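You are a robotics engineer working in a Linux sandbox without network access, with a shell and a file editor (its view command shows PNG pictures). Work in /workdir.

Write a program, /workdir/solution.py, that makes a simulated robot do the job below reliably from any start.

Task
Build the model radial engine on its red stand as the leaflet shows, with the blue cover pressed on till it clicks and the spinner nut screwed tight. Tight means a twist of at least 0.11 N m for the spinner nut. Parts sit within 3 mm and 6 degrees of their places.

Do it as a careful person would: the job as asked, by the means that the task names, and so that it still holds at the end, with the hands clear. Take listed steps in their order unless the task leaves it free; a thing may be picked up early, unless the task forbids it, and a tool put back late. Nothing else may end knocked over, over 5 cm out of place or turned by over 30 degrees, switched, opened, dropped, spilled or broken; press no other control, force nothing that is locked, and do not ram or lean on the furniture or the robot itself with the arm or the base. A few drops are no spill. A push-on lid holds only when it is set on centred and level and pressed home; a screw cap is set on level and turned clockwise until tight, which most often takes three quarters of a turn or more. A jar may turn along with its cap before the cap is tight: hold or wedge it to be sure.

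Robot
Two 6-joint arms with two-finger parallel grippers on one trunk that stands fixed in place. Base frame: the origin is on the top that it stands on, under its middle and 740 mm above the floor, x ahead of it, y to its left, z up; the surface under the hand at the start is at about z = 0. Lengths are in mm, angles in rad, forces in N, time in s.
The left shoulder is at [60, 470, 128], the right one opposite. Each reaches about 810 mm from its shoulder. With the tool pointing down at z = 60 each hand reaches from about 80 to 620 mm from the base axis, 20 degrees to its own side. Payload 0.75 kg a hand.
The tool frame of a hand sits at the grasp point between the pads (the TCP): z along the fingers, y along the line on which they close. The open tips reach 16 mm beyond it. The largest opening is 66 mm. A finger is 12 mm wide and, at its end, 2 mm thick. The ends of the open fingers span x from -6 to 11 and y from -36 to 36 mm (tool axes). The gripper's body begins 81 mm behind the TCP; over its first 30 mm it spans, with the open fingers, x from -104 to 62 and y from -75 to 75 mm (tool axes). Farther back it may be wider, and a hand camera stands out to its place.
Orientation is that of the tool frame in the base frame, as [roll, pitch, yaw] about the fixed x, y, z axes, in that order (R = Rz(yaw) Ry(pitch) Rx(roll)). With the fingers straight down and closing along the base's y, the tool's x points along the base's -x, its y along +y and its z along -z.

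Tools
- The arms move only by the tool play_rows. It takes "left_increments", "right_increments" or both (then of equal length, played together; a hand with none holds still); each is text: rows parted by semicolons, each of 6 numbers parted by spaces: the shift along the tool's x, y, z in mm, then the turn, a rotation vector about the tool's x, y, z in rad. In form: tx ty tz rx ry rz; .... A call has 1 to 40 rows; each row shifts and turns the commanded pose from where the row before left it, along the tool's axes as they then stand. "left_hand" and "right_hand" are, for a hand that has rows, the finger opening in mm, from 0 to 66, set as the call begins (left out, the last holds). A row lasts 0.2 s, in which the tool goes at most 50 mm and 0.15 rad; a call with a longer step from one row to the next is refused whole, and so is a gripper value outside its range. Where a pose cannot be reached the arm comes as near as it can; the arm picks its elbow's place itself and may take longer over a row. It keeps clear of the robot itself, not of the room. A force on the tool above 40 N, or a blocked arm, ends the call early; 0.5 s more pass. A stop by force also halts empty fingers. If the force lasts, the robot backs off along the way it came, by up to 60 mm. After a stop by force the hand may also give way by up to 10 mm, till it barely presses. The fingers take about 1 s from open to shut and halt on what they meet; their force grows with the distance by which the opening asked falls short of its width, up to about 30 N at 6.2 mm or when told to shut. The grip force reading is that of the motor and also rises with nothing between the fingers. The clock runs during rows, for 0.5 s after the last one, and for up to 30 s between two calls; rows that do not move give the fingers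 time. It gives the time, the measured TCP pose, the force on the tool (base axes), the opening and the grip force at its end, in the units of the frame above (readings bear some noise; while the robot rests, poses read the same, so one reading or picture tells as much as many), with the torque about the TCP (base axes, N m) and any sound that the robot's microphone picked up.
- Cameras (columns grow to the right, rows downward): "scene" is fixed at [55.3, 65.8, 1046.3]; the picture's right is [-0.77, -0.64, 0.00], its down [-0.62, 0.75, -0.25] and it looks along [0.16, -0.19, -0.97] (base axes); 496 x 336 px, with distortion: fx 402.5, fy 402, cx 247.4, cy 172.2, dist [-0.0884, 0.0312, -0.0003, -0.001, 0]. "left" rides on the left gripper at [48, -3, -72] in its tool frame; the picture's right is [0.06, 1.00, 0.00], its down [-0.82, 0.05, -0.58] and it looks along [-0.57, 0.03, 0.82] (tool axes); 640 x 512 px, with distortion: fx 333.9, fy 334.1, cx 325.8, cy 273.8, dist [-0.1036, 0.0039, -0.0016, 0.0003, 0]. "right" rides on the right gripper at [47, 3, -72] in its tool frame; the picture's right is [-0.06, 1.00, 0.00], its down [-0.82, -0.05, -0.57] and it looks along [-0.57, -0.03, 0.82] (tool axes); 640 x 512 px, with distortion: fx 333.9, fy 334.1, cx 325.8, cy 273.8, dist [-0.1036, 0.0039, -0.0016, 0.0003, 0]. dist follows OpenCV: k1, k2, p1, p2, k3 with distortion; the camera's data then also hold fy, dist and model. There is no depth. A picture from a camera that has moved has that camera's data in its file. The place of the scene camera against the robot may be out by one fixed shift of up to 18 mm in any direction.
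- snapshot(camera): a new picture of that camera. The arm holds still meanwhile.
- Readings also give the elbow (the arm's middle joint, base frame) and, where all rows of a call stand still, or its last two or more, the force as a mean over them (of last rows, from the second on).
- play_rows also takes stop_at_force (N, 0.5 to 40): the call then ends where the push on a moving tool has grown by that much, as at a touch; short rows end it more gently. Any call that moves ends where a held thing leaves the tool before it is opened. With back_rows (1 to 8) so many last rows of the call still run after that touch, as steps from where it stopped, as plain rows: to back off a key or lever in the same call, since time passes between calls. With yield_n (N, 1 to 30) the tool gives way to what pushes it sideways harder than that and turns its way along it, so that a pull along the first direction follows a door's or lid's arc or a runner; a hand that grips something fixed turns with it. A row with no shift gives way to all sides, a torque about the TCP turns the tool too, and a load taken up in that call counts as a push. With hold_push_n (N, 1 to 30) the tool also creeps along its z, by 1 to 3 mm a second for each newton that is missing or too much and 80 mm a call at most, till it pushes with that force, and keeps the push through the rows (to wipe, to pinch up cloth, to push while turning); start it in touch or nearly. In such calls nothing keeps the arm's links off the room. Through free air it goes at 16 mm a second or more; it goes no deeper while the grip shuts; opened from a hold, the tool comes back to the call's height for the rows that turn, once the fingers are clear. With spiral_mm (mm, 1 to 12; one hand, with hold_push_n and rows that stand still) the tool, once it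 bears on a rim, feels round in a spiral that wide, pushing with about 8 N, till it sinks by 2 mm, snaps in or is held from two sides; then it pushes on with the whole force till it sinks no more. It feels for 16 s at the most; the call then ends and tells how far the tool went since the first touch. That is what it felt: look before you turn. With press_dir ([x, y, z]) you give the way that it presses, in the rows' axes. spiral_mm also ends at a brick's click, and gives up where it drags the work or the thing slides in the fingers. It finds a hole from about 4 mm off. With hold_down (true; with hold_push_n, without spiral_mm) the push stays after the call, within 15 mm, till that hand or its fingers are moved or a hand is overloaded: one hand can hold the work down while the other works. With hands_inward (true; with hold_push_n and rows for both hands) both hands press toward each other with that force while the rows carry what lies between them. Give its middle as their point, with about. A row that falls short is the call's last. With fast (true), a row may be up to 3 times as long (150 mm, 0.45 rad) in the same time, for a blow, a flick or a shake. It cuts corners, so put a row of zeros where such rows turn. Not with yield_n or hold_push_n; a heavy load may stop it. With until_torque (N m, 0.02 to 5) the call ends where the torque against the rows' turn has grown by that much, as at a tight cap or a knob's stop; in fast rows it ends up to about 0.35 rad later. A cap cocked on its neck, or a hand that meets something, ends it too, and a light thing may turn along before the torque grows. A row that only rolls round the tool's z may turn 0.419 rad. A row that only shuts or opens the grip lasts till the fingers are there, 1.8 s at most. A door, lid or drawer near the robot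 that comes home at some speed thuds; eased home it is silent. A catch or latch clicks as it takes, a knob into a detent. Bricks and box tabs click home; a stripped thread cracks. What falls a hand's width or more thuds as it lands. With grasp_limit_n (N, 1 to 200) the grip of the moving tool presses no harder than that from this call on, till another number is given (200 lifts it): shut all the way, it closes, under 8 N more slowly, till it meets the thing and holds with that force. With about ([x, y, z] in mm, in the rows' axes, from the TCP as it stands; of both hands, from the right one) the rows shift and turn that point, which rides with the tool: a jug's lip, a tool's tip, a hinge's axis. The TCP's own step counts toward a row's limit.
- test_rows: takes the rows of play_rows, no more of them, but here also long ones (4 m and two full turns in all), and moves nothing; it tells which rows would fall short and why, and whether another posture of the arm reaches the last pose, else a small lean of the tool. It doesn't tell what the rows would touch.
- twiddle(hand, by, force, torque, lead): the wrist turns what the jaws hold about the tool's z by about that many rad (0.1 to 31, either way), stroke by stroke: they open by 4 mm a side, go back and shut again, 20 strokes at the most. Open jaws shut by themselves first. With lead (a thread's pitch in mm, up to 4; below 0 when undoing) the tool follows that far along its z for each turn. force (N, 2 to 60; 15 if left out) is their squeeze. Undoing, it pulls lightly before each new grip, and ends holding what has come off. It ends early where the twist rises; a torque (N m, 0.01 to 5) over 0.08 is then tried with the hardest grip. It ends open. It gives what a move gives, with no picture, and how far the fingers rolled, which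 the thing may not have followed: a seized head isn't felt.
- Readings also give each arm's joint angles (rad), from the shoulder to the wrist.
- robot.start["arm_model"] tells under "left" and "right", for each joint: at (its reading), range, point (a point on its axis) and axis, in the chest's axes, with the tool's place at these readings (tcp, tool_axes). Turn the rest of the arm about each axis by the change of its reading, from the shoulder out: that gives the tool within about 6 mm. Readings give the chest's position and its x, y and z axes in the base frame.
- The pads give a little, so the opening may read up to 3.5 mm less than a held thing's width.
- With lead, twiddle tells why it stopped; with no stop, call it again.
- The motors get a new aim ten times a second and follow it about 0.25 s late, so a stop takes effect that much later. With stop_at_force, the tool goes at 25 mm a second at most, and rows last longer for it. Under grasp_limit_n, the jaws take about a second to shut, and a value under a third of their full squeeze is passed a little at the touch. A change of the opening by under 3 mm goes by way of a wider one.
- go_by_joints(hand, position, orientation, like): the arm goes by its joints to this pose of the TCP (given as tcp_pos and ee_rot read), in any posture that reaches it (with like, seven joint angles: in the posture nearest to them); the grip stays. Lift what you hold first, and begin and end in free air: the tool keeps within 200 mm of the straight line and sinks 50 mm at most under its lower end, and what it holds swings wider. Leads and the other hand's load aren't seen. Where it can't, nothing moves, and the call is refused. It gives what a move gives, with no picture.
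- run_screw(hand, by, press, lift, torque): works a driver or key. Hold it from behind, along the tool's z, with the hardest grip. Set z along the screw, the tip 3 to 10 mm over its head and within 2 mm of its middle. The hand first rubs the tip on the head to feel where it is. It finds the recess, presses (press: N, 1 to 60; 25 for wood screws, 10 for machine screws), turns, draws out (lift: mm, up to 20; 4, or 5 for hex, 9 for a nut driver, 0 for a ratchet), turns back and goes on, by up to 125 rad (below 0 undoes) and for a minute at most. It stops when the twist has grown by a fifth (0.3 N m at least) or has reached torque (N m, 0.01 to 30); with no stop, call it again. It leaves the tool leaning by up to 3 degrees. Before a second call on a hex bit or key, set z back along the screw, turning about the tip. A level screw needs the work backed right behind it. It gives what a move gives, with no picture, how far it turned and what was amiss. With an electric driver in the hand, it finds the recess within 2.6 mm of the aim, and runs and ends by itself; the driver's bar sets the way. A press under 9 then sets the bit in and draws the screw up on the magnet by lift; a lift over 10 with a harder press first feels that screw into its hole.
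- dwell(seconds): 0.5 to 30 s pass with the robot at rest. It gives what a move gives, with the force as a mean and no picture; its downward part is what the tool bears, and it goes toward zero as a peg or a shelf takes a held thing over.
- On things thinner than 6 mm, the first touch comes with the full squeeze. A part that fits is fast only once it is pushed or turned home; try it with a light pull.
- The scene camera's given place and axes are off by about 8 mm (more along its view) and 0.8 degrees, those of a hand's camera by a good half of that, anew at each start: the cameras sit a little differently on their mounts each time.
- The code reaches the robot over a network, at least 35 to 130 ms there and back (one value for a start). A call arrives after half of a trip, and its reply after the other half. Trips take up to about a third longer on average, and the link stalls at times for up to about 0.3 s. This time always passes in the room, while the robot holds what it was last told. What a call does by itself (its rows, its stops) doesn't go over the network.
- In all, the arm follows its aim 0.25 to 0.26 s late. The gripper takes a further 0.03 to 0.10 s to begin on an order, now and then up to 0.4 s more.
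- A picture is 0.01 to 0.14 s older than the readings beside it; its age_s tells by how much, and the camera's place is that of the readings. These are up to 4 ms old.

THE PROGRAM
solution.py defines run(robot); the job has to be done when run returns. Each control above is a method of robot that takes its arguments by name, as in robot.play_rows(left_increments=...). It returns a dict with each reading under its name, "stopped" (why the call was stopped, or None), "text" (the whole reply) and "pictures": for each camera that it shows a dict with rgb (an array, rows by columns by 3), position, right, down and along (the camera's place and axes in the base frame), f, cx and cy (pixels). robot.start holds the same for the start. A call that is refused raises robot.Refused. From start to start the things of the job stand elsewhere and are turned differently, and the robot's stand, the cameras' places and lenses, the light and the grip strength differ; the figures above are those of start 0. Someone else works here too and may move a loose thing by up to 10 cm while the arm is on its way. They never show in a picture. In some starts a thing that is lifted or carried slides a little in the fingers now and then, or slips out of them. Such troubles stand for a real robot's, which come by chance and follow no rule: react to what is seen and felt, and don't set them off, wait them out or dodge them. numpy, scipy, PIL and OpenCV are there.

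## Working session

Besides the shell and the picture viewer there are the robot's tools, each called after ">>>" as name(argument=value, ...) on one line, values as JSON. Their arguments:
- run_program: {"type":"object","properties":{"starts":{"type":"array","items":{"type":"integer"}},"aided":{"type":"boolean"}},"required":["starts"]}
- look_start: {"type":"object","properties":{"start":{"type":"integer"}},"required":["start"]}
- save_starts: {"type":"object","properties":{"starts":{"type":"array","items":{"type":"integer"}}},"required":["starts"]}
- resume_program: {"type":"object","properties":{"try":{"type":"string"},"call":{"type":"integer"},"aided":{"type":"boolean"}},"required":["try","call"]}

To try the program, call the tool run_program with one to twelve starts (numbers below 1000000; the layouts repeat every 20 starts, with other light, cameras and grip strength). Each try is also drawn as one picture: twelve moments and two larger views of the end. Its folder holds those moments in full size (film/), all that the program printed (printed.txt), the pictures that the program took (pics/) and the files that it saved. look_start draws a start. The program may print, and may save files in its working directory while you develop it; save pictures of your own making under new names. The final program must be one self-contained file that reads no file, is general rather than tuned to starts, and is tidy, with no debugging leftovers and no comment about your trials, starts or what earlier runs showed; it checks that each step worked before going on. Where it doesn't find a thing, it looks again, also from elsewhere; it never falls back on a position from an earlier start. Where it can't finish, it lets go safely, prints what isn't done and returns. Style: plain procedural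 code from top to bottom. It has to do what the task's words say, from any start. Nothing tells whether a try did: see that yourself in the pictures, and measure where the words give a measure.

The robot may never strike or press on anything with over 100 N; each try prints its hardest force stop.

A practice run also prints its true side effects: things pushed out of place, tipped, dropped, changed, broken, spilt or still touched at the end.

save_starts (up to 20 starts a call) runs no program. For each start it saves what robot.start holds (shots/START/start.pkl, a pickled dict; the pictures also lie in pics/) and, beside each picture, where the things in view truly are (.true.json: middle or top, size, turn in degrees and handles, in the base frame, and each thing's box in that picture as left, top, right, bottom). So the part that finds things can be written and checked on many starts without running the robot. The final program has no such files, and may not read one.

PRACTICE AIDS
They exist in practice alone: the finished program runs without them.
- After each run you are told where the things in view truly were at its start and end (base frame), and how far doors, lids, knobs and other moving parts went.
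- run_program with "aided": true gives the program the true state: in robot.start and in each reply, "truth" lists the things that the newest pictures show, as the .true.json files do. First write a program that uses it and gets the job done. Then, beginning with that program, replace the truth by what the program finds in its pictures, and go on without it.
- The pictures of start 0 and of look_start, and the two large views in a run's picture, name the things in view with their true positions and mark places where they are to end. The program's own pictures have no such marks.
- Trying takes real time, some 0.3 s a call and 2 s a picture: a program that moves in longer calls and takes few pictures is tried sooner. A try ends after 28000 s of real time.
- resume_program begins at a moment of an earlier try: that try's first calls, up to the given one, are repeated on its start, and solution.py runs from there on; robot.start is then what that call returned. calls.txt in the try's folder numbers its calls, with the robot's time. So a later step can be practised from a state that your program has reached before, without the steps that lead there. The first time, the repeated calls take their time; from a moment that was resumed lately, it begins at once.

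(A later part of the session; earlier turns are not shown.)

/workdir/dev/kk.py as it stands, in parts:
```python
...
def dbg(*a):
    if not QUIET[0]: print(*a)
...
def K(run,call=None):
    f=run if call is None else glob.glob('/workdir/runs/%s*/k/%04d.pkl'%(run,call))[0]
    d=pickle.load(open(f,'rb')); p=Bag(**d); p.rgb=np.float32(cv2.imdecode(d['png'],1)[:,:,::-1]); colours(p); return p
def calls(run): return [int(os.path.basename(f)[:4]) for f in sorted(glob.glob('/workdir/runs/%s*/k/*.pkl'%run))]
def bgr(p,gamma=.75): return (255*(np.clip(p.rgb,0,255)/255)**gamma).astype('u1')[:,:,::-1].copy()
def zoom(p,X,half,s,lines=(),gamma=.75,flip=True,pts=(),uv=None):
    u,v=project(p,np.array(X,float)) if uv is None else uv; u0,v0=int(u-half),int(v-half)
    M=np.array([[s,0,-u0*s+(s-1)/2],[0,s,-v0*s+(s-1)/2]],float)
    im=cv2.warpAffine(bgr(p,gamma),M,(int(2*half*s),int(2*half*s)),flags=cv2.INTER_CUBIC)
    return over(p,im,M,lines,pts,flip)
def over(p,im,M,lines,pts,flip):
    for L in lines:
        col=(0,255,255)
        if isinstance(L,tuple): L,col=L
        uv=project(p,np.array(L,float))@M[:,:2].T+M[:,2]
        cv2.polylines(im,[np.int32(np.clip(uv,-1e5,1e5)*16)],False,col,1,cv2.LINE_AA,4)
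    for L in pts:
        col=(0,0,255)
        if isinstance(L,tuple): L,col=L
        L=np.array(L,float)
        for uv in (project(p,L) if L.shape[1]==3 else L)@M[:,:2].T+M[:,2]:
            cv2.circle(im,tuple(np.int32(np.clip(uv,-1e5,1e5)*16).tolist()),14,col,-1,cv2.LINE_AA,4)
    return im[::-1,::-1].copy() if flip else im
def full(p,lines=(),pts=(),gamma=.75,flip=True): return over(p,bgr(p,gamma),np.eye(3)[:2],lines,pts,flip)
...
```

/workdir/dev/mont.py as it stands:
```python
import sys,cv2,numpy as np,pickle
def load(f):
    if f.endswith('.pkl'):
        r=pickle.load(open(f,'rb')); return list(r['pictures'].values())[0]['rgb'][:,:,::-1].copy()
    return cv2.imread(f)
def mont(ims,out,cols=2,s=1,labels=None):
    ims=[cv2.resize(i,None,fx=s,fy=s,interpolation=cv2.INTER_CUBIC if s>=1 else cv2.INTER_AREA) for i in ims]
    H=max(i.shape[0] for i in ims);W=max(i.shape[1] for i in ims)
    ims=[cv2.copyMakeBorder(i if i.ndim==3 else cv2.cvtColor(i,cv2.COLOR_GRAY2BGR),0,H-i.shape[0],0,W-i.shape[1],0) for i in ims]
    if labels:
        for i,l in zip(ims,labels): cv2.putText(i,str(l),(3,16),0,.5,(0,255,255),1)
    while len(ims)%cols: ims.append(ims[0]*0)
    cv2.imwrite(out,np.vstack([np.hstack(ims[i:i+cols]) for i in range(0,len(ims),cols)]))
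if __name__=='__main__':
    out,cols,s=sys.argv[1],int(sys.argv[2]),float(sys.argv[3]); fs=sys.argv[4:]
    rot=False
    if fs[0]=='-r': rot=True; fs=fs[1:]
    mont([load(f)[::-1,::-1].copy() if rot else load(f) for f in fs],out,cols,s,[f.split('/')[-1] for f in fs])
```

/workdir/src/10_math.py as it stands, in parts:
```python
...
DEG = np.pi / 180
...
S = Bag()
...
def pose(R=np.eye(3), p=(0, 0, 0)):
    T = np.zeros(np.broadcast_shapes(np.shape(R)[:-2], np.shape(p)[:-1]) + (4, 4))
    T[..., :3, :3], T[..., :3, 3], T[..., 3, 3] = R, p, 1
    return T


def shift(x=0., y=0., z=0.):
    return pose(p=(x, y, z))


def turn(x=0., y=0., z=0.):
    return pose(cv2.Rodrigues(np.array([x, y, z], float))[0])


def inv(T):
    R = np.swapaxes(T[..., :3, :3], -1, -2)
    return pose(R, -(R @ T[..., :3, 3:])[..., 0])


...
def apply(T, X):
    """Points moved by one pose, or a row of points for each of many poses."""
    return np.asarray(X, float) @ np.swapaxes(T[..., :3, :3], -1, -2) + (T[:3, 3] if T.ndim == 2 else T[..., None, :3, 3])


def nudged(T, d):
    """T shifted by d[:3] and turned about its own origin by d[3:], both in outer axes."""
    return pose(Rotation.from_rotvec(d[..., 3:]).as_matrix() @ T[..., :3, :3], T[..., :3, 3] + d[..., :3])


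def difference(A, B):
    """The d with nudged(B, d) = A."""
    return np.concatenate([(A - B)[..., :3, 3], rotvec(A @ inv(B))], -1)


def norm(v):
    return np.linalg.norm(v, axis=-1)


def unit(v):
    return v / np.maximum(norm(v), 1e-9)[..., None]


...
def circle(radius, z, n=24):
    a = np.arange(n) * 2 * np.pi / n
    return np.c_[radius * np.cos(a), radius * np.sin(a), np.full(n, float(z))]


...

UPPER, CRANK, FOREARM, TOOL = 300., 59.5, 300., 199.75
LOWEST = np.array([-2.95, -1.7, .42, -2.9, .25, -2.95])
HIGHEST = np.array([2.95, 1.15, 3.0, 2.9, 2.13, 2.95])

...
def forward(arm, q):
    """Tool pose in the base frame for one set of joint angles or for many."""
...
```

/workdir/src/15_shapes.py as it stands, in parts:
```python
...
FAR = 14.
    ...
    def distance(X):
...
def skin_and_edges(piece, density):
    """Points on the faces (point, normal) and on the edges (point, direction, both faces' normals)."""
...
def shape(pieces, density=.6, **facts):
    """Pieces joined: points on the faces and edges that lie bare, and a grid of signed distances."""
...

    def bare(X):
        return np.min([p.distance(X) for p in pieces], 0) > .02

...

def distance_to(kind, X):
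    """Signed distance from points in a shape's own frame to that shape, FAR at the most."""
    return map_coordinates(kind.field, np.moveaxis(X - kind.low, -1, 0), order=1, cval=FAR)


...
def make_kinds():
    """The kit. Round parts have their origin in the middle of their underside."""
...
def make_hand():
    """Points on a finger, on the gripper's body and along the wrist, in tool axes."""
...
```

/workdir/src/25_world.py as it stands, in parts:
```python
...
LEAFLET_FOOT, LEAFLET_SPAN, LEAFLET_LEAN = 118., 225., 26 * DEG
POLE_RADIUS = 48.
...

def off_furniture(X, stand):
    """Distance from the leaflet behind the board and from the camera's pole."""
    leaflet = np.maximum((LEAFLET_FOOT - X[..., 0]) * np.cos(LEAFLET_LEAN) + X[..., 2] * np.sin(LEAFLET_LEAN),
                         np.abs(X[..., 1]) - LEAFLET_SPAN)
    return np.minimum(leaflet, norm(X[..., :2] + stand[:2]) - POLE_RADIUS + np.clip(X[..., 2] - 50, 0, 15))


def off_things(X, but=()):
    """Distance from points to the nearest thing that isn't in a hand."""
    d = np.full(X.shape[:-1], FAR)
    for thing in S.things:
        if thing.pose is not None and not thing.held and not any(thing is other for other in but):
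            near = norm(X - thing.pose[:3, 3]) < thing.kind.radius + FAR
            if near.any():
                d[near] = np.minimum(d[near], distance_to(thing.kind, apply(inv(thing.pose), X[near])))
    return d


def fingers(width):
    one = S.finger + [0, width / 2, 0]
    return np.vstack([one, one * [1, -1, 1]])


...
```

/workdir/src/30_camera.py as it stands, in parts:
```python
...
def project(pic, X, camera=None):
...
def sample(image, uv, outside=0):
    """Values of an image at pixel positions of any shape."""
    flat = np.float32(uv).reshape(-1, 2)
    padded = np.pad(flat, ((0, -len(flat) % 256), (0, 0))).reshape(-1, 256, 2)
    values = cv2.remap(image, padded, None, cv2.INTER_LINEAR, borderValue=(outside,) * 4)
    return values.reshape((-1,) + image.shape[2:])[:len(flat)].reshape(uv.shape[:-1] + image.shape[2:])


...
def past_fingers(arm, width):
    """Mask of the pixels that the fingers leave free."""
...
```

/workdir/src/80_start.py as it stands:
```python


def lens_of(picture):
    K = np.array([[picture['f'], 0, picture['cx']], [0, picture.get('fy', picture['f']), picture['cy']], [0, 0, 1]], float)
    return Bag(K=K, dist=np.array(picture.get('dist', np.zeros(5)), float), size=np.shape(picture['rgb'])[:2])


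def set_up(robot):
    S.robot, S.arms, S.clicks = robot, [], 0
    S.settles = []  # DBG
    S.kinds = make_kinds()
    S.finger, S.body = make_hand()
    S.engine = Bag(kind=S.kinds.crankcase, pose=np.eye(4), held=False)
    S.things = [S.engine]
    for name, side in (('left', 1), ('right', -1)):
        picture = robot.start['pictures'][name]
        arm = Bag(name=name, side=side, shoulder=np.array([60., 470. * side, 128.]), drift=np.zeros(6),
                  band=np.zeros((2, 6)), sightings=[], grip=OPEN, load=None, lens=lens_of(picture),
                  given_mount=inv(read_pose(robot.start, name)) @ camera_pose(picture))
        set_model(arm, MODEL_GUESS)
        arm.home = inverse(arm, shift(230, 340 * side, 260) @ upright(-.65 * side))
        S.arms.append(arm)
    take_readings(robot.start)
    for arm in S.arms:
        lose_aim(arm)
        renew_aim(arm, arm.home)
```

```bash
cd /workdir; grep -h "CUT" runs/011*/dbg.txt | cut -c1-420; ./py -c "
from kk import *
for r,cs in (('011_start25',(30,31,33,35)),('011_start35',(42,43,45))):
  log,aims=pickle.load(open('/workdir/runs/%s/log.pkl'%r,'rb'))
  for l in log:
    if l[0] in cs and l[2]=='left': print(l[0],l[3],l[4],l[5], aims[l[0]][0])
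"; grep -v "^ *$" runs/011_start25/calls.txt | sed -n 31p | cut -c1-300
```

```text
[31   58] CUT None [('left hand out of reach, approached as far as the arm can', "row 6 (row 6: the arm would meet the robot's body; short by 6.0 mm and 0.07 rad)")]
[33   60] CUT None [('left hand out of reach, approached as far as the arm can', "row 1 (row 1: the arm would meet the robot's body; short by 6.0 mm and 0.07 rad)")]
[35   62] CUT None [('left hand out of reach, approached as far as the arm can', "row 1 (row 1: the arm would meet the robot's body; short by 5.0 mm and 0.052 rad)")]
[43   72] CUT None [('left hand out of reach, approached as far as the arm can', "row 7 (row 7: the arm would meet the robot's body; short by 3.0 mm and 0.017 rad)")]
31 play_rows close finned cylinder -102 313 [-1.32 -0.58  2.78  0.71  0.79  2.22] [-1.32 -0.58  2.78  0.71  0.79  2.22]
33 play_rows close finned cylinder -102 313 [-1.32 -0.58  2.78  0.71  0.78  2.24] [-1.32 -0.58  2.78  0.71  0.78  2.24]
35 play_rows close finned cylinder -102 313 [-1.32 -0.58  2.78  0.72  0.78  2.24] [-1.32 -0.58  2.78  0.72  0.78  2.24]
43 play_rows close finned cylinder -180 297 [-1.69 -0.63  2.73  0.64  1.21  0.57] [-1.69 -0.63  2.73  0.64  1.21  0.57]
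45 play_rows close finned cylinder -180 297 [-1.71 -0.64  2.75  0.66  1.19  0.55] [-1.71 -0.66  2.75  0.66  1.19  0.55]
31 58.3 s play_rows
```

```bash
cd /workdir; cat > /tmp/g.py <<'E'
from kk import *
S.finger,S.body=make_hand()
arm=Bag(shoulder=np.array([60,470,128.]))
for q in ([-1.32,-0.58,2.78,0.71,0.79,2.22],[-1.69,-0.63,2.73,0.64,1.21,0.57]):
    T=forward(arm,q); X=apply(T,np.vstack([fingers(66),S.body]))-arm.shoulder
    r=norm(X[:,:2]); i=np.argsort(r)[:1]
    print(T[:3,3],'nearest to axis',r[i],X[i]+[0,0,128], apply(inv(T),X[i]+arm.shoulder))
    for z in range(0,300,30):
        m=(X[:,2]+128>z)&(X[:,2]+128<z+30)
        if m.any(): print(z,r[m].min().round())
E
./py /tmp/g.py; ./py kk.py 011_start35 3 0.7 41 46 48; python3 dev/mont.py v/b.png 2 1.6 shots/15/pics/000_scene.png shots/5/pics/000_scene.png
```

```text
[193.84 320.28  65.26] nearest to axis [28.31] [[ 18.12 -21.75 146.84]] [[-120.    -31.57 -145.  ]]
30 186.0
60 59.0
90 45.0
120 28.0
150 36.0
180 83.0
210 72.0
240 63.0
270 77.0
[157.08 342.06  89.01] nearest to axis [53.68] [[ 20.   -49.81 171.48]] [[  30.  -75. -111.]]
60 104.0
90 81.0
120 61.0
150 54.0
180 78.0
210 73.0
240 71.0
270 73.0Traceback (most recent call last):
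  File "/workdir/dev/kk.py", line 52, in <module>
    mont([full(K(run,c)) for c in cs],'/workdir/v/a.png',int(sys.argv[2]),float(sys.argv[3]),cs)
               ~^^^^^^^
  File "/workdir/dev/kk.py", line 13, in K
    f=run if call is None else glob.glob('/workdir/runs/%s*/k/%04d.pkl'%(run,call))[0]
                               ~~~~~~~~~~~~~~~~~~~~~~~~~~~~~~~~~~~~~~~~~~~~~~~~~~~~^^^
IndexError: list index out of range
```

View /workdir/v/b.png

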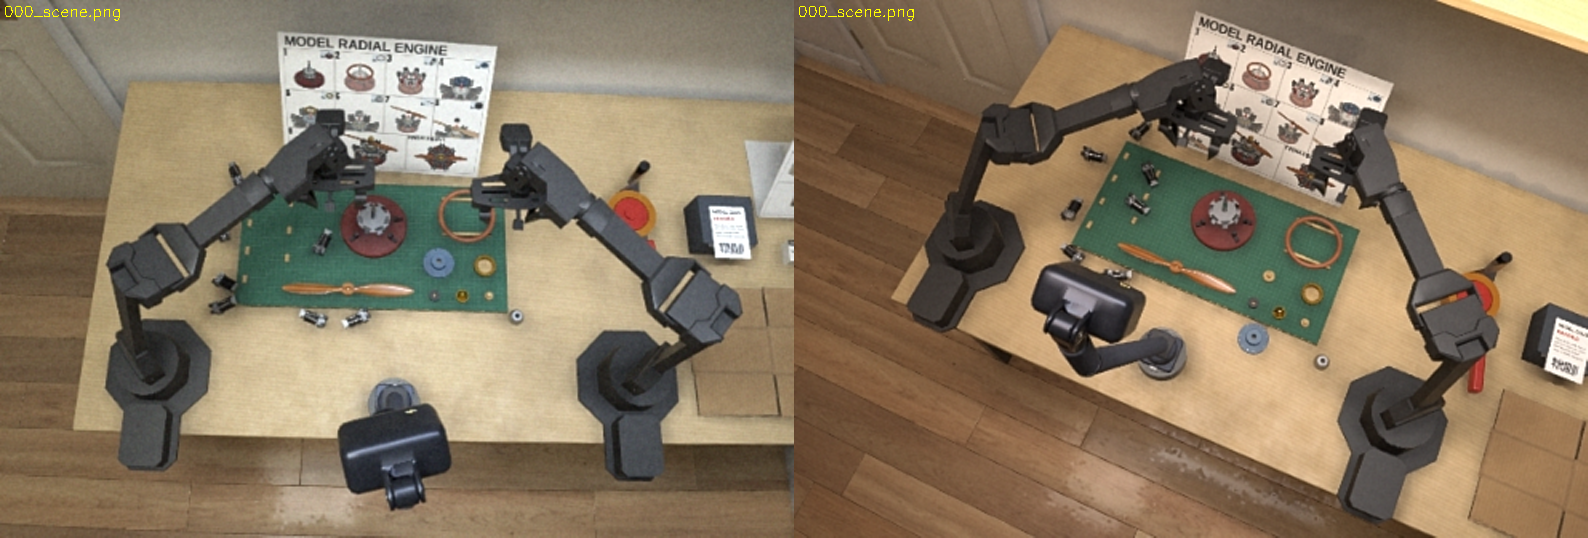

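```bash
cd /workdir; python3 - <<'E'
s=open('src/25_world.py').read()
a=s.index('def off_furniture'); b=s.index('def off_things')
s=s[:a]+'''def off_furniture(X, stand):
    """Distance from the leaflet behind the board, the robot's pole and the arms' bases."""
    x, y, z = np.moveaxis(X, -1, 0)
    leaflet = np.maximum((LEAFLET_FOOT - x) * np.cos(LEAFLET_LEAN) + z * np.sin(LEAFLET_LEAN), np.abs(y) - LEAFLET_SPAN)
    pole = np.hypot(x + stand[0], y + stand[1]) - POLE_RADIUS + np.clip(z - 50, 0, 12)
    r = np.hypot(x + stand[0] - SHOULDER[0], np.abs(y + stand[1]) - SHOULDER[1])
    return np.minimum.reduce([leaflet, pole, np.maximum(r - 102, z - 20), np.maximum(r - 62, z - 175)])


'''+s[b:]
open('src/25_world.py','w').write(s)
s=open('src/10_math.py').read()
s=s.replace("UPPER, CRANK, FOREARM, TOOL =","SHOULDER = np.array([60., 470., 128.])\nUPPER, CRANK, FOREARM, TOOL =").replace("HIGHEST = np.array([2.95, 1.15, 3.0,","HIGHEST = np.array([2.95, 1.15, 2.9,")
open('src/10_math.py','w').write(s)
s=open('src/80_start.py').read()
s=s.replace("shoulder=np.array([60., 470. * side, 128.])","shoulder=SHOULDER * [1, side, 1]")
open('src/80_start.py','w').write(s)
E
cat >> dev/kk.py <<'E'
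RUNS=sorted(os.path.basename(d) for d in glob.glob('/workdir/runs/01[01]_start*'))
def init():
    S.kinds=make_kinds(); S.finger,S.body=make_hand(); S.engine=Bag(kind=S.kinds.crankcase,pose=np.eye(4),held=False); S.things=[S.engine]
def centre_of(run):
    n=int(run.split('start')[1])%20
    l=[l for l in open('/workdir/truth_all.txt') if 'crankcase' in l][n]
    return np.array([float(v) for v in l.split('[')[1].split(',')[:2]]+[0])
def kind_named(n): return ([k for k in vars(S.kinds).values() if k.name==n] or [None])[0]
def truth_of(p,C):
    out=[]
    for t in p.truth:
        k=kind_named(t['name'])
        if k is None or k is S.kinds.crankcase: continue
        mid=(k.corners.min(0)+k.corners.max(0))/2
        out.append(Bag(kind=k,centre=np.array(t['centre'])-C,yaw=t['yaw']*DEG,tilt=t['tilt']*DEG,mid=mid,pose=shift(*(np.array(t['centre'])-C))@turn(z=t['yaw']*DEG)@shift(*-mid)))
    return out
def load(run,tag=None):
    out=[]
    for c in calls(run):
        d=pickle.load(open('/workdir/runs/%s/k/%04d.pkl'%(run,c),'rb'))
        if tag is None or d['tag'].startswith(tag):
            p=K(run,c); p.run=run
            p.hand=Bag(lens=Bag(K=p.K,dist=p.dist,size=(512,640)),mount=p.mount,name=p.arm)
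            p.free=past_fingers(p.hand,p.width); out.append(p)
    return out
E
cat > /tmp/g.py <<'E'
from kk import *
init()
for run in RUNS:
    P=load(run,'survey')
    for arm in ('left','right'):
        m=[];w=[]
        for p in P:
            if p.arm!=arm: continue
            g=(p.green>0)&(p.free>0)
            if g.sum()>5000: m.append(np.median(p.rgb[g],0))
            r=p.rgb; t=(p.free>0)&(r[...,0]>r[...,1]*1.03)&(r[...,1]>r[...,2]*1.1)&(r[...,1]>80)
            if t.sum()>20000: w.append(np.median(r[t],0))
        if not m: continue
        m=np.array(m); w=np.array(w); M=np.median(m,0); W=np.median(w,0)
        print(run[-2:],arm[0],'mat',M,'g range',m[:,1].min(),m[:,1].max(),'table',W,w[:,1].min(),w[:,1].max(),'log ratio',np.log(W/M))
E
./py /tmp/g.py
```

```text
20 l mat [61. 90. 71.] g range 82.0 102.0 table [170. 140.  98.] 121.0 162.0 log ratio [1.02 0.44 0.32]
20 r mat [65.5 94.5 73.5] g range 86.0 97.0 table [189.  152.5 109. ] 141.0 169.0 log ratio [1.06 0.48 0.39]
23 l mat [ 62. 100.  85.] g range 85.0 110.0 table [173. 154. 119.] 124.0 168.0 log ratio [1.03 0.43 0.34]
23 r mat [ 69.5 107.   89.5] g range 92.0 120.0 table [177.  151.5 116.5] 123.0 183.0 log ratio [0.93 0.35 0.26]
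21 l mat [56.5 92.  76.5] g range 86.0 98.0 table [164.  145.5 107.5] 128.0 169.0 log ratio [1.07 0.46 0.34]
21 r mat [65. 97. 77.] g range 89.0 108.0 table [179. 149. 114.] 133.0 169.0 log ratio [1.01 0.43 0.39]
22 l mat [ 74. 117. 102.] g range 108.0 125.0 table [205. 181. 144.] 155.0 207.0 log ratio [1.02 0.44 0.34]
22 r mat [ 72. 110.  89.] g range 102.0 136.0 table [198. 167. 126.] 134.0 195.0 log ratio [1.01 0.42 0.35]
24 l mat [ 72. 104.  77.] g range 101.0 116.0 table [200. 163. 113.] 134.0 172.0 log ratio [1.02 0.45 0.38]
24 r mat [63. 95. 73.] g range 89.0 106.0 table [187. 160. 112.] 140.0 167.0 log ratio [1.09 0.52 0.43]
25 l mat [65. 90. 66.] g range 86.0 104.0 table [186. 146. 100.] 115.0 173.0 log ratio [1.05 0.48 0.42]
29 l mat [60. 90. 71.] g range 84.0 103.0 table [163. 137.  99.] 128.0 162.0 log ratio [1.   0.42 0.33]
29 r mat [49. 76. 61.] g range 69.0 83.0 table [140. 120.  89.] 104.0 136.0 log ratio [1.05 0.46 0.38]
32 l mat [ 71. 108.  87.] g range 91.0 126.0 table [193. 162. 125.] 141.0 172.0 log ratio [1.   0.41 0.36]
32 r mat [ 74. 115.  95.] g range 98.0 133.0 table [197. 172. 130.] 123.0 199.0 log ratio [0.98 0.4  0.31]
33 l mat [56. 84. 65.] g range 77.0 95.0 table [164.  136.5  99.5] 122.0 143.0 log ratio [1.07 0.49 0.43]
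33 r mat [58. 88. 70.] g range 76.0 94.0 table [166. 140. 104.] 117.0 158.0 log ratio [1.05 0.46 0.4 ]
35 l mat [ 68. 106.  89.] g range 99.0 118.0 table [184. 159. 123.] 156.0 176.0 log ratio [1.   0.41 0.32]
35 r mat [ 83. 132. 112.] g range 115.0 147.0 table [215. 193. 154.] 144.0 227.0 log ratio [0.95 0.38 0.32]
36 l mat [59. 89. 72.] g range 75.0 98.0 table [162. 136. 100.] 115.0 146.0 log ratio [1.01 0.42 0.33]
36 r mat [58. 86. 70.] g range 75.0 97.0 table [168.5 142.  106. ] 111.0 150.0 log ratio [1.07 0.5  0.41]
38 l mat [58.5 92.  74. ] g range 79.0 101.0 table [156. 136. 100.] 112.0 157.0 log ratio [0.98 0.39 0.3 ]
38 r mat [57. 89. 72.] g range 82.0 98.0 table [165. 142. 104.] 115.0 155.0 log ratio [1.06 0.47 0.37]
```

```bash
cd /workdir; cat > src/40_fit.py <<'E'


# ---------------------------------------------------------------- fitting shapes to pictures

def in_the_open(kind, X, eye):
    """Which points this shape does not hide from the eye; all in the shape's frame."""
    steps = np.r_[1.2:8:.9, 8:min(2 * kind.radius, 110):1.8]
    return distance_to(kind, X[:, None] + unit(eye - X)[:, None] * steps[:, None]).min(1) > -.35


def outline(kind, eye, count):
    """Points on the edges that show from eye, and for each the way across it, square to the line of sight."""
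    X, along, a, b = np.moveaxis(kind.edges, 1, 0)
    ray = unit(eye - X)
    fa, fb = np.sum(a * ray, 1), np.sum(b * ray, 1)
    across = np.cross(along, ray)
    crease = (np.sum(a * b, 1) < .8) & (np.minimum(fa, fb) > .12)
    i = np.nonzero(((fa * fb <= 0) | crease) & (norm(across) > .35))[0]
    i = i[np.linspace(0, len(i) - 1, min(len(i), int(1.5 * count))).astype(int)]
    i = i[in_the_open(kind, X[i], eye)]
    return X[i], unit(across[i]) * np.sign(np.sum(across[i] * (a + b)[i], 1))[:, None]


def unobstructed(pic, X, thing):
    """Which points lie in the picture, hidden neither by the fingers nor by other things."""
    eye = pic.camera[:3, 3]
    shown = sample(pic.free, project(pic, X)) > .9
    if thing.held:
        shown |= np.abs(apply(pic.mount @ inv(pic.camera), X)[:, 1]) < pic.width / 2 - .3
    for other, T in pic.things:
        if other is not thing:
            Y, e = apply(inv(T), X), apply(inv(T), eye)
            ray = unit(e - Y)
            t = np.maximum(-np.sum(Y * ray, 1), 0)
            i = np.nonzero(shown & (norm(Y + ray * t[:, None]) < other.kind.radius))[0]
            steps = np.maximum(t[i, None] + np.arange(-other.kind.radius, other.kind.radius, 2), 2)
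            shown[i] = distance_to(other.kind, Y[i, None] + ray[i, None] * steps[..., None]).min(1, initial=FAR) > 0
    return shown


def edge_profiles(thing, T, pic, reach, count):
    """For points of the outline: how strong an edge the picture has at each half pixel across it."""
    eye = pic.camera[:3, 3]
    X, across = outline(thing.kind, apply(inv(T), eye), count)
    X, across = apply(T, X), across @ T[:3, :3].T
    shown = unobstructed(pic, X, thing)
    X, across = X[shown], across[shown]
    uv = project(pic, X)
    step = project(pic, X + .1 * across) - uv
    along = unit(project(pic, X + .1 * np.cross(across, unit(eye - X))) - uv)
    normal = along[:, ::-1] * [1, -1]
    size = np.sum(step * normal, 1) * 10
    at = uv[:, None] + normal[:, None] * np.arange(-reach - 1, reach + 1.1, .5)[:, None]
    values = sum(sample(pic.tones, at + along[:, None] * side) for side in (-1.5, 0, 1.5)) / 3
    change = norm(values[:, 3:-1] - values[:, 1:-3]) * (sample(pic.framed, at[:, 2:-2]) > .9)
    return X, across / np.abs(size)[:, None], np.where((size < 0)[:, None], change[:, ::-1], change)


def edge_peaks(change):
    """Where each profile has its edges, to a fraction of a pixel, and how much each counts."""
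    before, here, after = change[:, :-2], change[:, 1:-1], change[:, 2:]
    bulge = np.maximum(2 * here - before - after, 1e-6)
    places = (np.arange(here.shape[1]) - here.shape[1] // 2 + np.clip((after - before) / bulge / 2, -.5, .5)) / 2
    strength = np.maximum(here - .025, 0)
    return places, (here >= before) & (here > after), strength / (strength + .15) * here / (change.max(1, keepdims=True) + .02)


def fit_shape(thing, T, pictures, prior, stages=(7, 4, 2.5), count=260):
    """The pose near T at which the thing's outline lies on edges. prior(T) gives further residuals."""
    for reach in stages:
        lines = [edge_profiles(thing, T, pic, np.ceil(reach), count) for pic in pictures]
        X, across, change = [np.concatenate(parts) for parts in zip(*lines)]
        if len(X) < 12:
            return Bag(pose=T, match=0., points=0, spread=np.full(6, np.inf))
        places, peak, strength = edge_peaks(change)
        J = np.c_[across, np.cross(X - T[:3, 3], across)] / np.sum(across ** 2, 1)[:, None]
        r = prior(T)
        P = np.array([prior(nudged(T, d)) - r for d in np.eye(6) * 1e-4]).T * 1e4
        d = np.zeros(6)
        for width in np.geomspace(.5 * reach, max(.18 * reach, .6), 8):
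            off = places - (J @ d)[:, None]
            pull = peak * strength * np.exp(-.5 * (off / width) ** 2)
            total = pull.sum(1)
            W = total / (total + .08) / (4 * width ** 2)
            H = (J.T * W) @ J + P.T @ P
            d += np.linalg.solve(H, (J.T * W) @ (np.sum(pull * off, 1) / (total + 1e-9)) - P.T @ (r + P @ d))
        T = nudged(T, d)
    return Bag(pose=T, match=np.mean(total / (total + .15)), points=len(X), spread=np.sqrt(np.diag(np.linalg.inv(H))))


def near(T, mm, degrees):
    """A prior that ties a pose to T."""
    scale = np.r_[np.broadcast_to(mm, 3), np.broadcast_to(degrees, 3) * DEG]
    return lambda U: difference(U, T) / scale
E
cat >> dev/kk.py <<'E'
MATC=np.float32([62,95,76])
def prep(P):
    for arm in ('left','right'):
        m=[np.median(p.rgb[(p.green>0)&(p.free>0)],0) for p in P if p.arm==arm and p.tag=='survey' and ((p.green>0)&(p.free>0)).sum()>5000]
        for p in P:
            if p.arm==arm:
                p.mat=np.median(m,0); p.tones=np.log(cv2.GaussianBlur(p.rgb,(0,0),.6)*np.float32(MATC/p.mat)+14); p.framed=np.ones((512,640),'f4'); p.things=[]
    return P
def drawfit(p,thing,T,half=None,size=380,extra=()):
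    X,a=outline(thing.kind,apply(inv(T),p.camera[:3,3]),500); X=apply(T,X); sh=unobstructed(p,X,thing)
    c=apply(T,(thing.kind.corners.min(0)+thing.kind.corners.max(0))/2)
    half=half or int(min(thing.kind.radius,70)*1.25*334/norm(c-p.camera[:3,3]))
    u,v=project(p,c); s=size/2/half; M=np.array([[s,0,-(u-half)*s],[0,s,-(v-half)*s]])
    im=cv2.warpAffine(bgr(p,.65),M,(size,size),flags=cv2.INTER_CUBIC)
    for Y,col in [(X[sh],(0,255,255))]+list(extra):
      for uv in project(p,Y)@M[:,:2].T+M[:,2]: cv2.circle(im,tuple(np.int32(np.clip(uv,-1e4,1e4)*16).tolist()),9,col,-1,cv2.LINE_AA,4)
    return im[::-1,::-1].copy()
def close_sets(run):
    P=prep(load(run)); C=centre_of(run); out=[]
    for tag in dict.fromkeys(p.tag for p in P if p.tag.startswith('close')):
        ps=[p for p in P if p.tag==tag]; name=' '.join(tag.split()[1:-2]); xy=np.array(tag.split()[-2:],float)
        tr=[t for t in truth_of(ps[-1],C) if t.kind.name==name and norm(t.pose[:2,3]-xy)<6]
        if tr: out.append((tr[0],ps))
    return P,out
E
cat > /tmp/g.py <<'E'
from kk import *
import time
init(); ims=[]
P,sets=close_sets('011_start36')
for t,ps in sets:
    th=Bag(kind=t.kind,held=False); t0=time.time()
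    if t.tilt>.3: continue
    f=fit_shape(th,t.pose,ps,near(t.pose,5,[10,10,10]))
    print(t.kind.name,len(ps),round(t.tilt/DEG),difference(f.pose,t.pose)*[1,1,1,57,57,57],round(f.match,2),f.points,f.spread*[1,1,1,57,57,57],round(time.time()-t0,2))
    ims.append(drawfit(ps[-1],th,f.pose))
mont(ims[2:14],'/workdir/v/a.png',4,1)
E
./py /tmp/g.py
```

```text
finned cylinder 2 0 [ 0.68  0.8  -1.04  0.89 -1.16  0.51] 0.53 706 [0.08 0.06 0.14 0.29 0.37 0.15] 0.02
finned cylinder 2 4 [ 0.91  1.09 -0.49  2.03 -1.91 -0.98] 0.53 743 [0.11 0.05 0.21 0.27 0.31 0.12] 0.02
finned cylinder 2 0 [-0.6   0.72 -0.08  1.06 -0.71  0.04] 0.53 711 [0.06 0.05 0.11 0.23 0.3  0.11] 0.02
finned cylinder 2 0 [-0.41 -0.19 -1.78 -0.28  1.96 -0.31] 0.54 726 [0.05 0.06 0.14 0.25 0.3  0.1 ] 0.02
finned cylinder 2 0 [ 0.08  0.25 -0.81 -0.55 -0.57  0.27] 0.56 707 [0.06 0.07 0.15 0.26 0.35 0.13] 0.02
finned cylinder 2 0 [-0.11  0.55 -0.23  0.86  0.76  0.11] 0.58 683 [0.05 0.09 0.23 0.34 0.25 0.12] 0.02
exhaust ring 2 0 [ 0.96 -0.31 -0.65  0.2   1.05  0.38] 0.72 633 [0.08 0.08 0.08 0.23 0.24 0.99] 0.03
ignition ring 2 0 [  0.26  -0.05  -0.4    0.83  -2.45 -14.33] 0.57 503 [0.08 0.11 0.26 0.45 0.49 2.64] 0.02
gear housing 2 0 [-0.19  0.05  0.39  0.07 -0.67 -0.33] 0.61 330 [0.08 0.09 0.14 0.37 0.35 4.06] 0.01
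wooden propeller 2 0 [-0.6  -1.13  3.   -0.46  1.31 -0.09] 0.53 596 [0.09 0.2  0.42 0.16 0.49 0.04] 0.03
hub spacer 2 0 [ 0.13 -0.34 -0.35 -1.63 -1.47 -1.54] 0.64 189 [0.15 0.16 0.38 0.98 1.08 4.98] 0.01
blue cover 2 0 [-0.24  0.1  -0.34  0.07  3.21  1.13] 0.6 538 [0.07 0.05 0.15 0.27 0.19 2.17] 0.02
spinner nut 2 0 [ 0.1   0.83 -1.93 -2.64 -1.05 -0.69] 0.63 257 [0.11 0.36 0.35 0.83 0.62 1.56] 0.01
```

View /workdir/v/a.png

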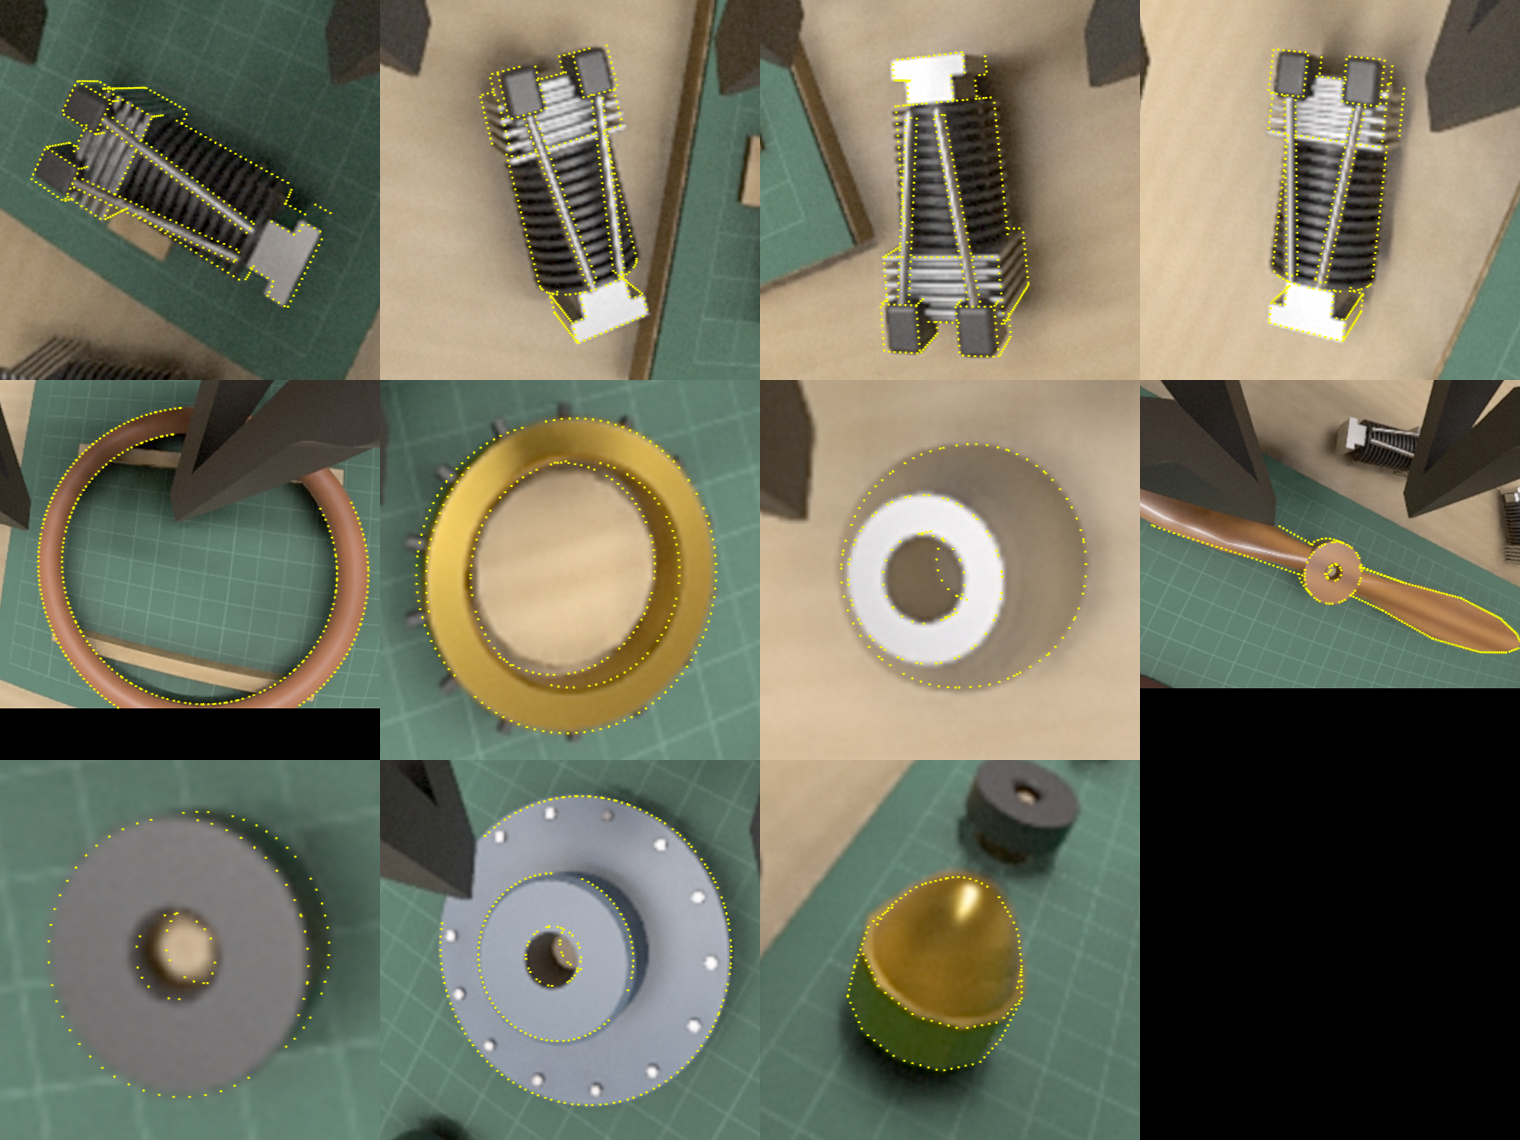

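```bash
cd /workdir; python3 - <<'E'
s=open('src/40_fit.py').read()
s=s.replace('''    values = sum(sample(pic.tones, at + along[:, None] * side) for side in (-1.5, 0, 1.5)) / 3
    change = norm(values[:, 3:-1] - values[:, 1:-3]) * (sample(pic.framed, at[:, 2:-2]) > .9)
''','''    values = sum(sample(pic.tones, at + along[:, None] * side) for side in (-1.5, 0, 1.5)) / 3
    inside = np.all((at > 2) & (at < np.array(pic.free.shape[::-1]) - 3), -1)
    change = norm(values[:, 3:-1] - values[:, 1:-3]) * inside[:, 2:-2] / (values.mean((1, 2))[:, None] + 20)
''')
open('src/40_fit.py','w').write(s)
s=open('dev/kk.py').read()
s=s.replace("p.tones=np.log(cv2.GaussianBlur(p.rgb,(0,0),.6)*np.float32(MATC/p.mat)+14); p.framed=np.ones((512,640),'f4');","p.tones=cv2.GaussianBlur(p.rgb,(0,0),.6)*np.float32(MATC/p.mat);")
open('dev/kk.py','w').write(s)
E
cat > /tmp/g.py <<'E'
from kk import *
init(); ims={}
for run in RUNS[:8]:
  P,sets=close_sets(run)
  for t,ps in sets:
    if t.tilt>.02 or t.kind.name not in ('blue cover','ignition ring','spinner nut'): continue
    th=Bag(kind=t.kind,held=False)
    f=fit_shape(th,t.pose,ps,near(t.pose,[2,2,.1],[.1,.1,10]))
    for p in ps:
        d=p.camera[:3,3]-t.pose[:3,3]; ims.setdefault(t.kind.name,[]).append((unit(d)[2]+norm(d)/600,drawfit(p,th,f.pose)))
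mont([i for k in ims for s,i in sorted(ims[k],key=lambda a:a[0])[:4]],'/workdir/v/a.png',4,1)
ims=[]
for run in RUNS[:5]:
  for p in prep(load(run,'engine'))[:6:2]:
    f=fit_shape(S.engine,np.eye(4),[p],near(np.eye(4),[1,1,.1],[.1,.1,1]),count=600)
    X,a=outline(S.engine.kind,p.camera[:3,3],2500); X=apply(f.pose,X)
    if p.arm=='right' or 1: ims.append(zoom(p,(0,0,50),130,2,pts=[(X[unobstructed(p,X,S.engine)][::1],(0,255,255))]))
mont(ims[:6],'/workdir/v/b.png',3,1)
E
sed -i 's/tolist()),14,col/tolist()),8,col/' dev/kk.py; ./py /tmp/g.py
```

```text
numpy/_core/fromnumeric.py:3860: RuntimeWarning: Mean of empty slice.
  return _methods._mean(a, axis=axis, dtype=dtype,
numpy/_core/_methods.py:144: RuntimeWarning: invalid value encountered in scalar divide
  ret = ret.dtype.type(ret / rcount)
Traceback (most recent call last):
  File "/tmp/g.py", line 15, in <module>
    f=fit_shape(S.engine,np.eye(4),[p],near(np.eye(4),[1,1,.1],[.1,.1,1]),count=600)
  File "src", line 948, in fit_shape
  File "src", line 922, in edge_profiles
  File "src", line 903, in unobstructed
  File "src", line 615, in sample
cv2.error: OpenCV(4.12.0) /io/opencv/modules/imgproc/src/imgwarp.cpp:1703: error: (-215:Assertion failed) !_map1.empty() in function 'remap'
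```

View /workdir/v/a.png

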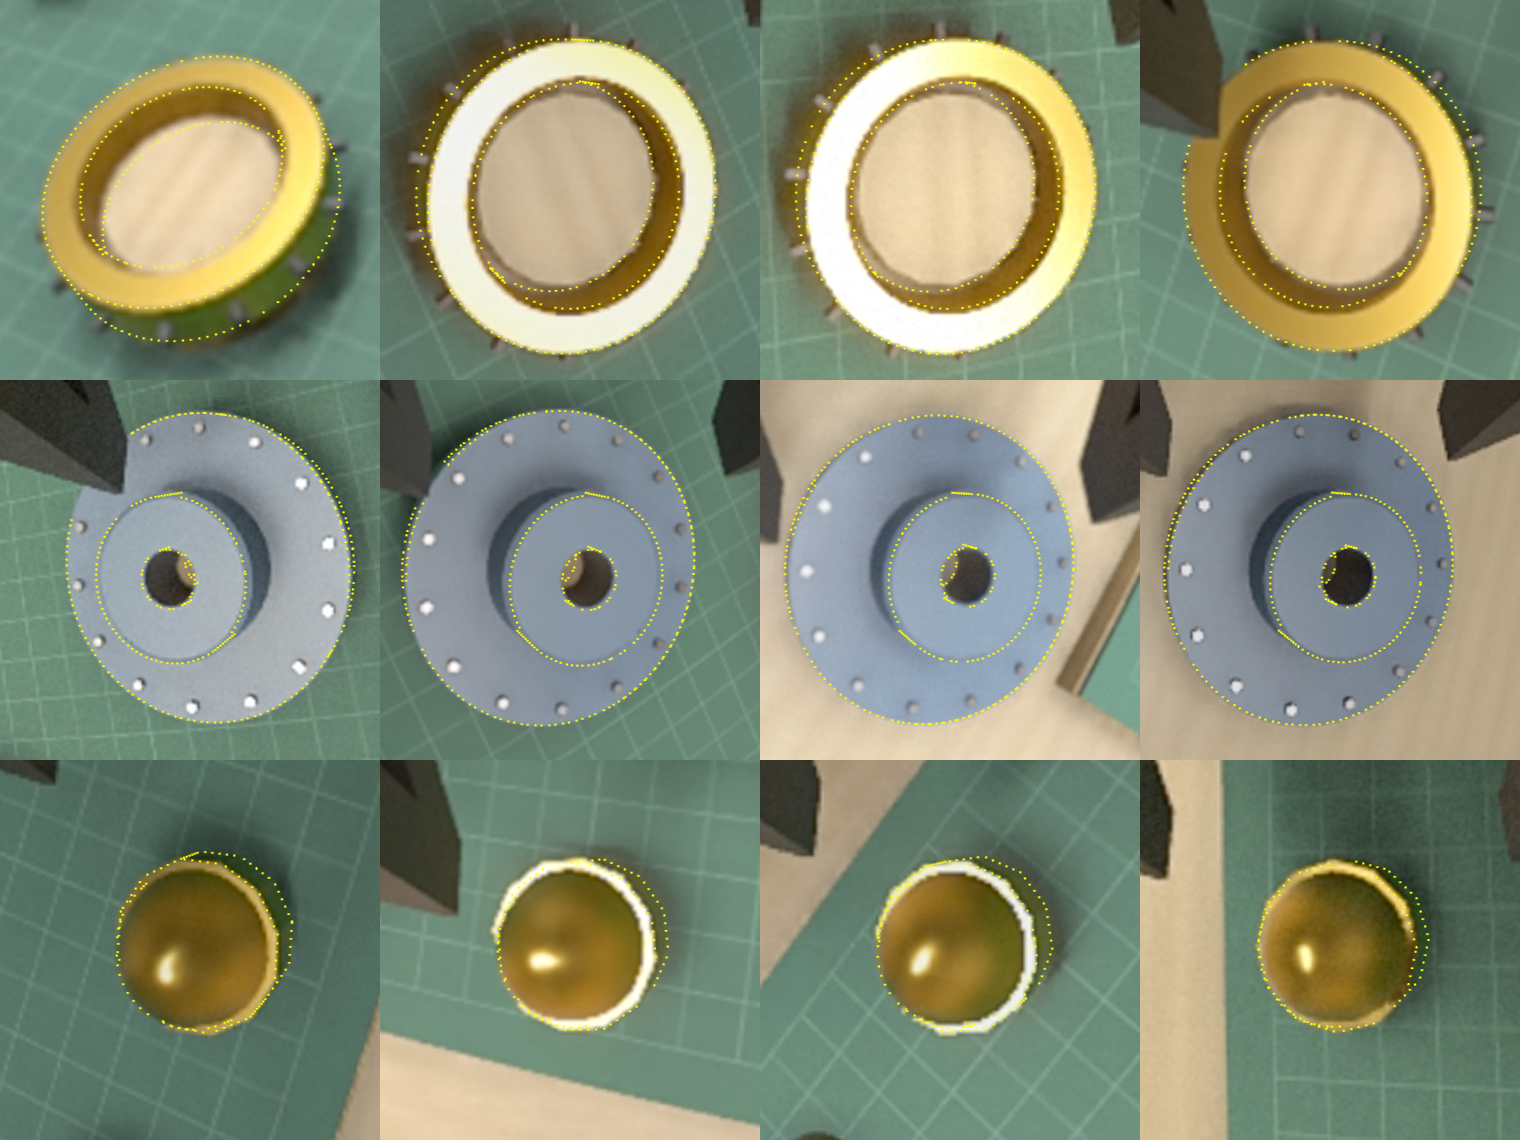

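View /workdir/v/b.png

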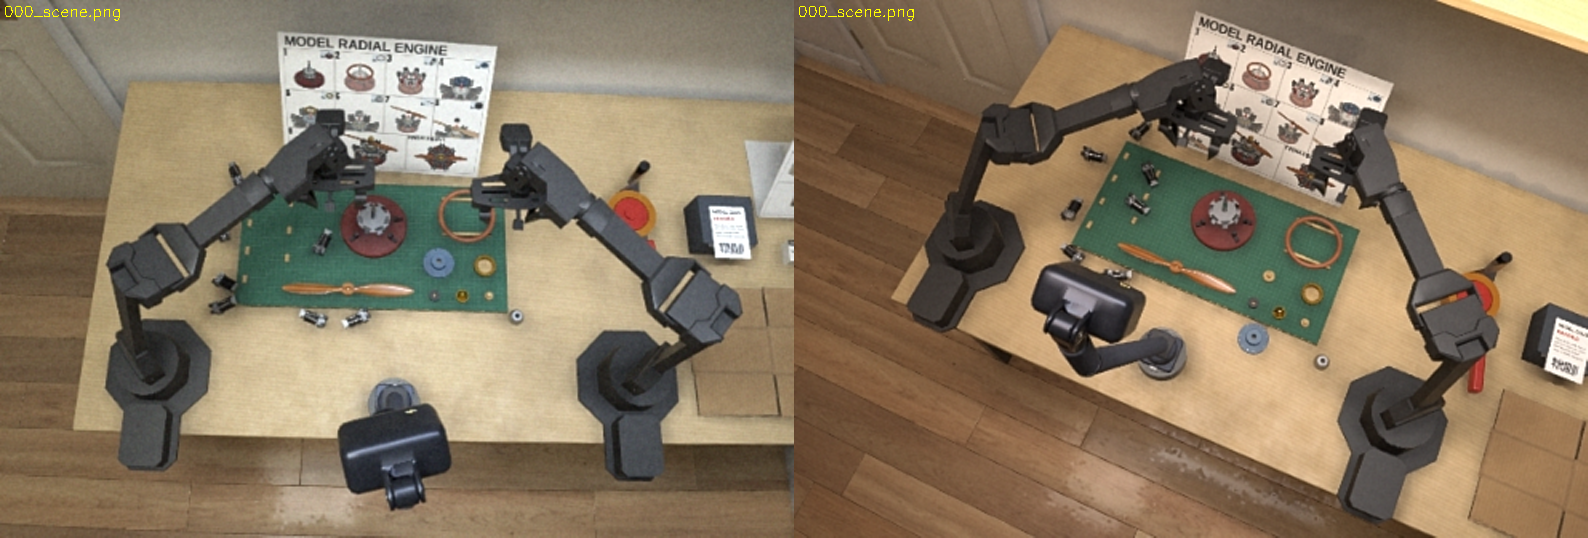

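```bash
cd /workdir; python3 - <<'E'
s=open('src/15_shapes.py').read()
a=s.index('    def bare(X):'); b=s.index('def distance_to')
s=s[:a]+'''    skins, edges, paints = [], [], []
    for piece in pieces:
        def bare(X):
            return np.min([p.distance(X) for p in pieces if p is not piece] + [np.ones(len(X))], 0) > .02

        skin, edge = skin_and_edges(piece, density)
        X, _, a, b = np.moveaxis(edge, 1, 0)
        X, aside = X + .1 * unit(a + b), .3 * unit(a - b) * (np.sum(a * b, 1) < .9)[:, None]
        skins.append(skin[bare(skin[:, 0] + .3 * skin[:, 1])])
        edges.append(edge[bare(X + aside) & bare(X - aside)])
        paints += [piece.paint] * len(skins[-1])
    skin, normals = np.moveaxis(np.vstack(skins), 1, 0)
    return Bag(field=field, low=low, skin=skin, normals=normals, paints=np.array(paints), edges=np.vstack(edges),
               corners=corners[ConvexHull(corners).vertices], radius=norm(corners).max(), aspects={}, **facts)


'''+s[b:]
open('src/15_shapes.py','w').write(s)
s=open('src/30_camera.py').read()
s=s.replace("np.pad(flat, ((0, -len(flat) % 256), (0, 0)))","np.pad(flat, ((0, 256 - len(flat) % 256), (0, 0)))")
open('src/30_camera.py','w').write(s)
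E
cat > /tmp/g.py <<'E'
from kk import *
init(); ims=[]
for run in RUNS[:5]:
  P=prep(load(run))
  for p in [p for p in P if p.tag=='engine'][:6:3]:
    f=fit_shape(S.engine,np.eye(4),[p],near(np.eye(4),[1,1,.1],[.1,.1,1]),count=600)
    X,a=outline(S.engine.kind,p.camera[:3,3],2500); X=apply(f.pose,X)
    ims.append(zoom(p,(0,0,50),135,2,pts=[(X[unobstructed(p,X,S.engine)][::1],(0,255,255))]))
mont(ims[:6],'/workdir/v/b.png',3,1)
E
./py /tmp/g.py
```

```text
(no output)
```

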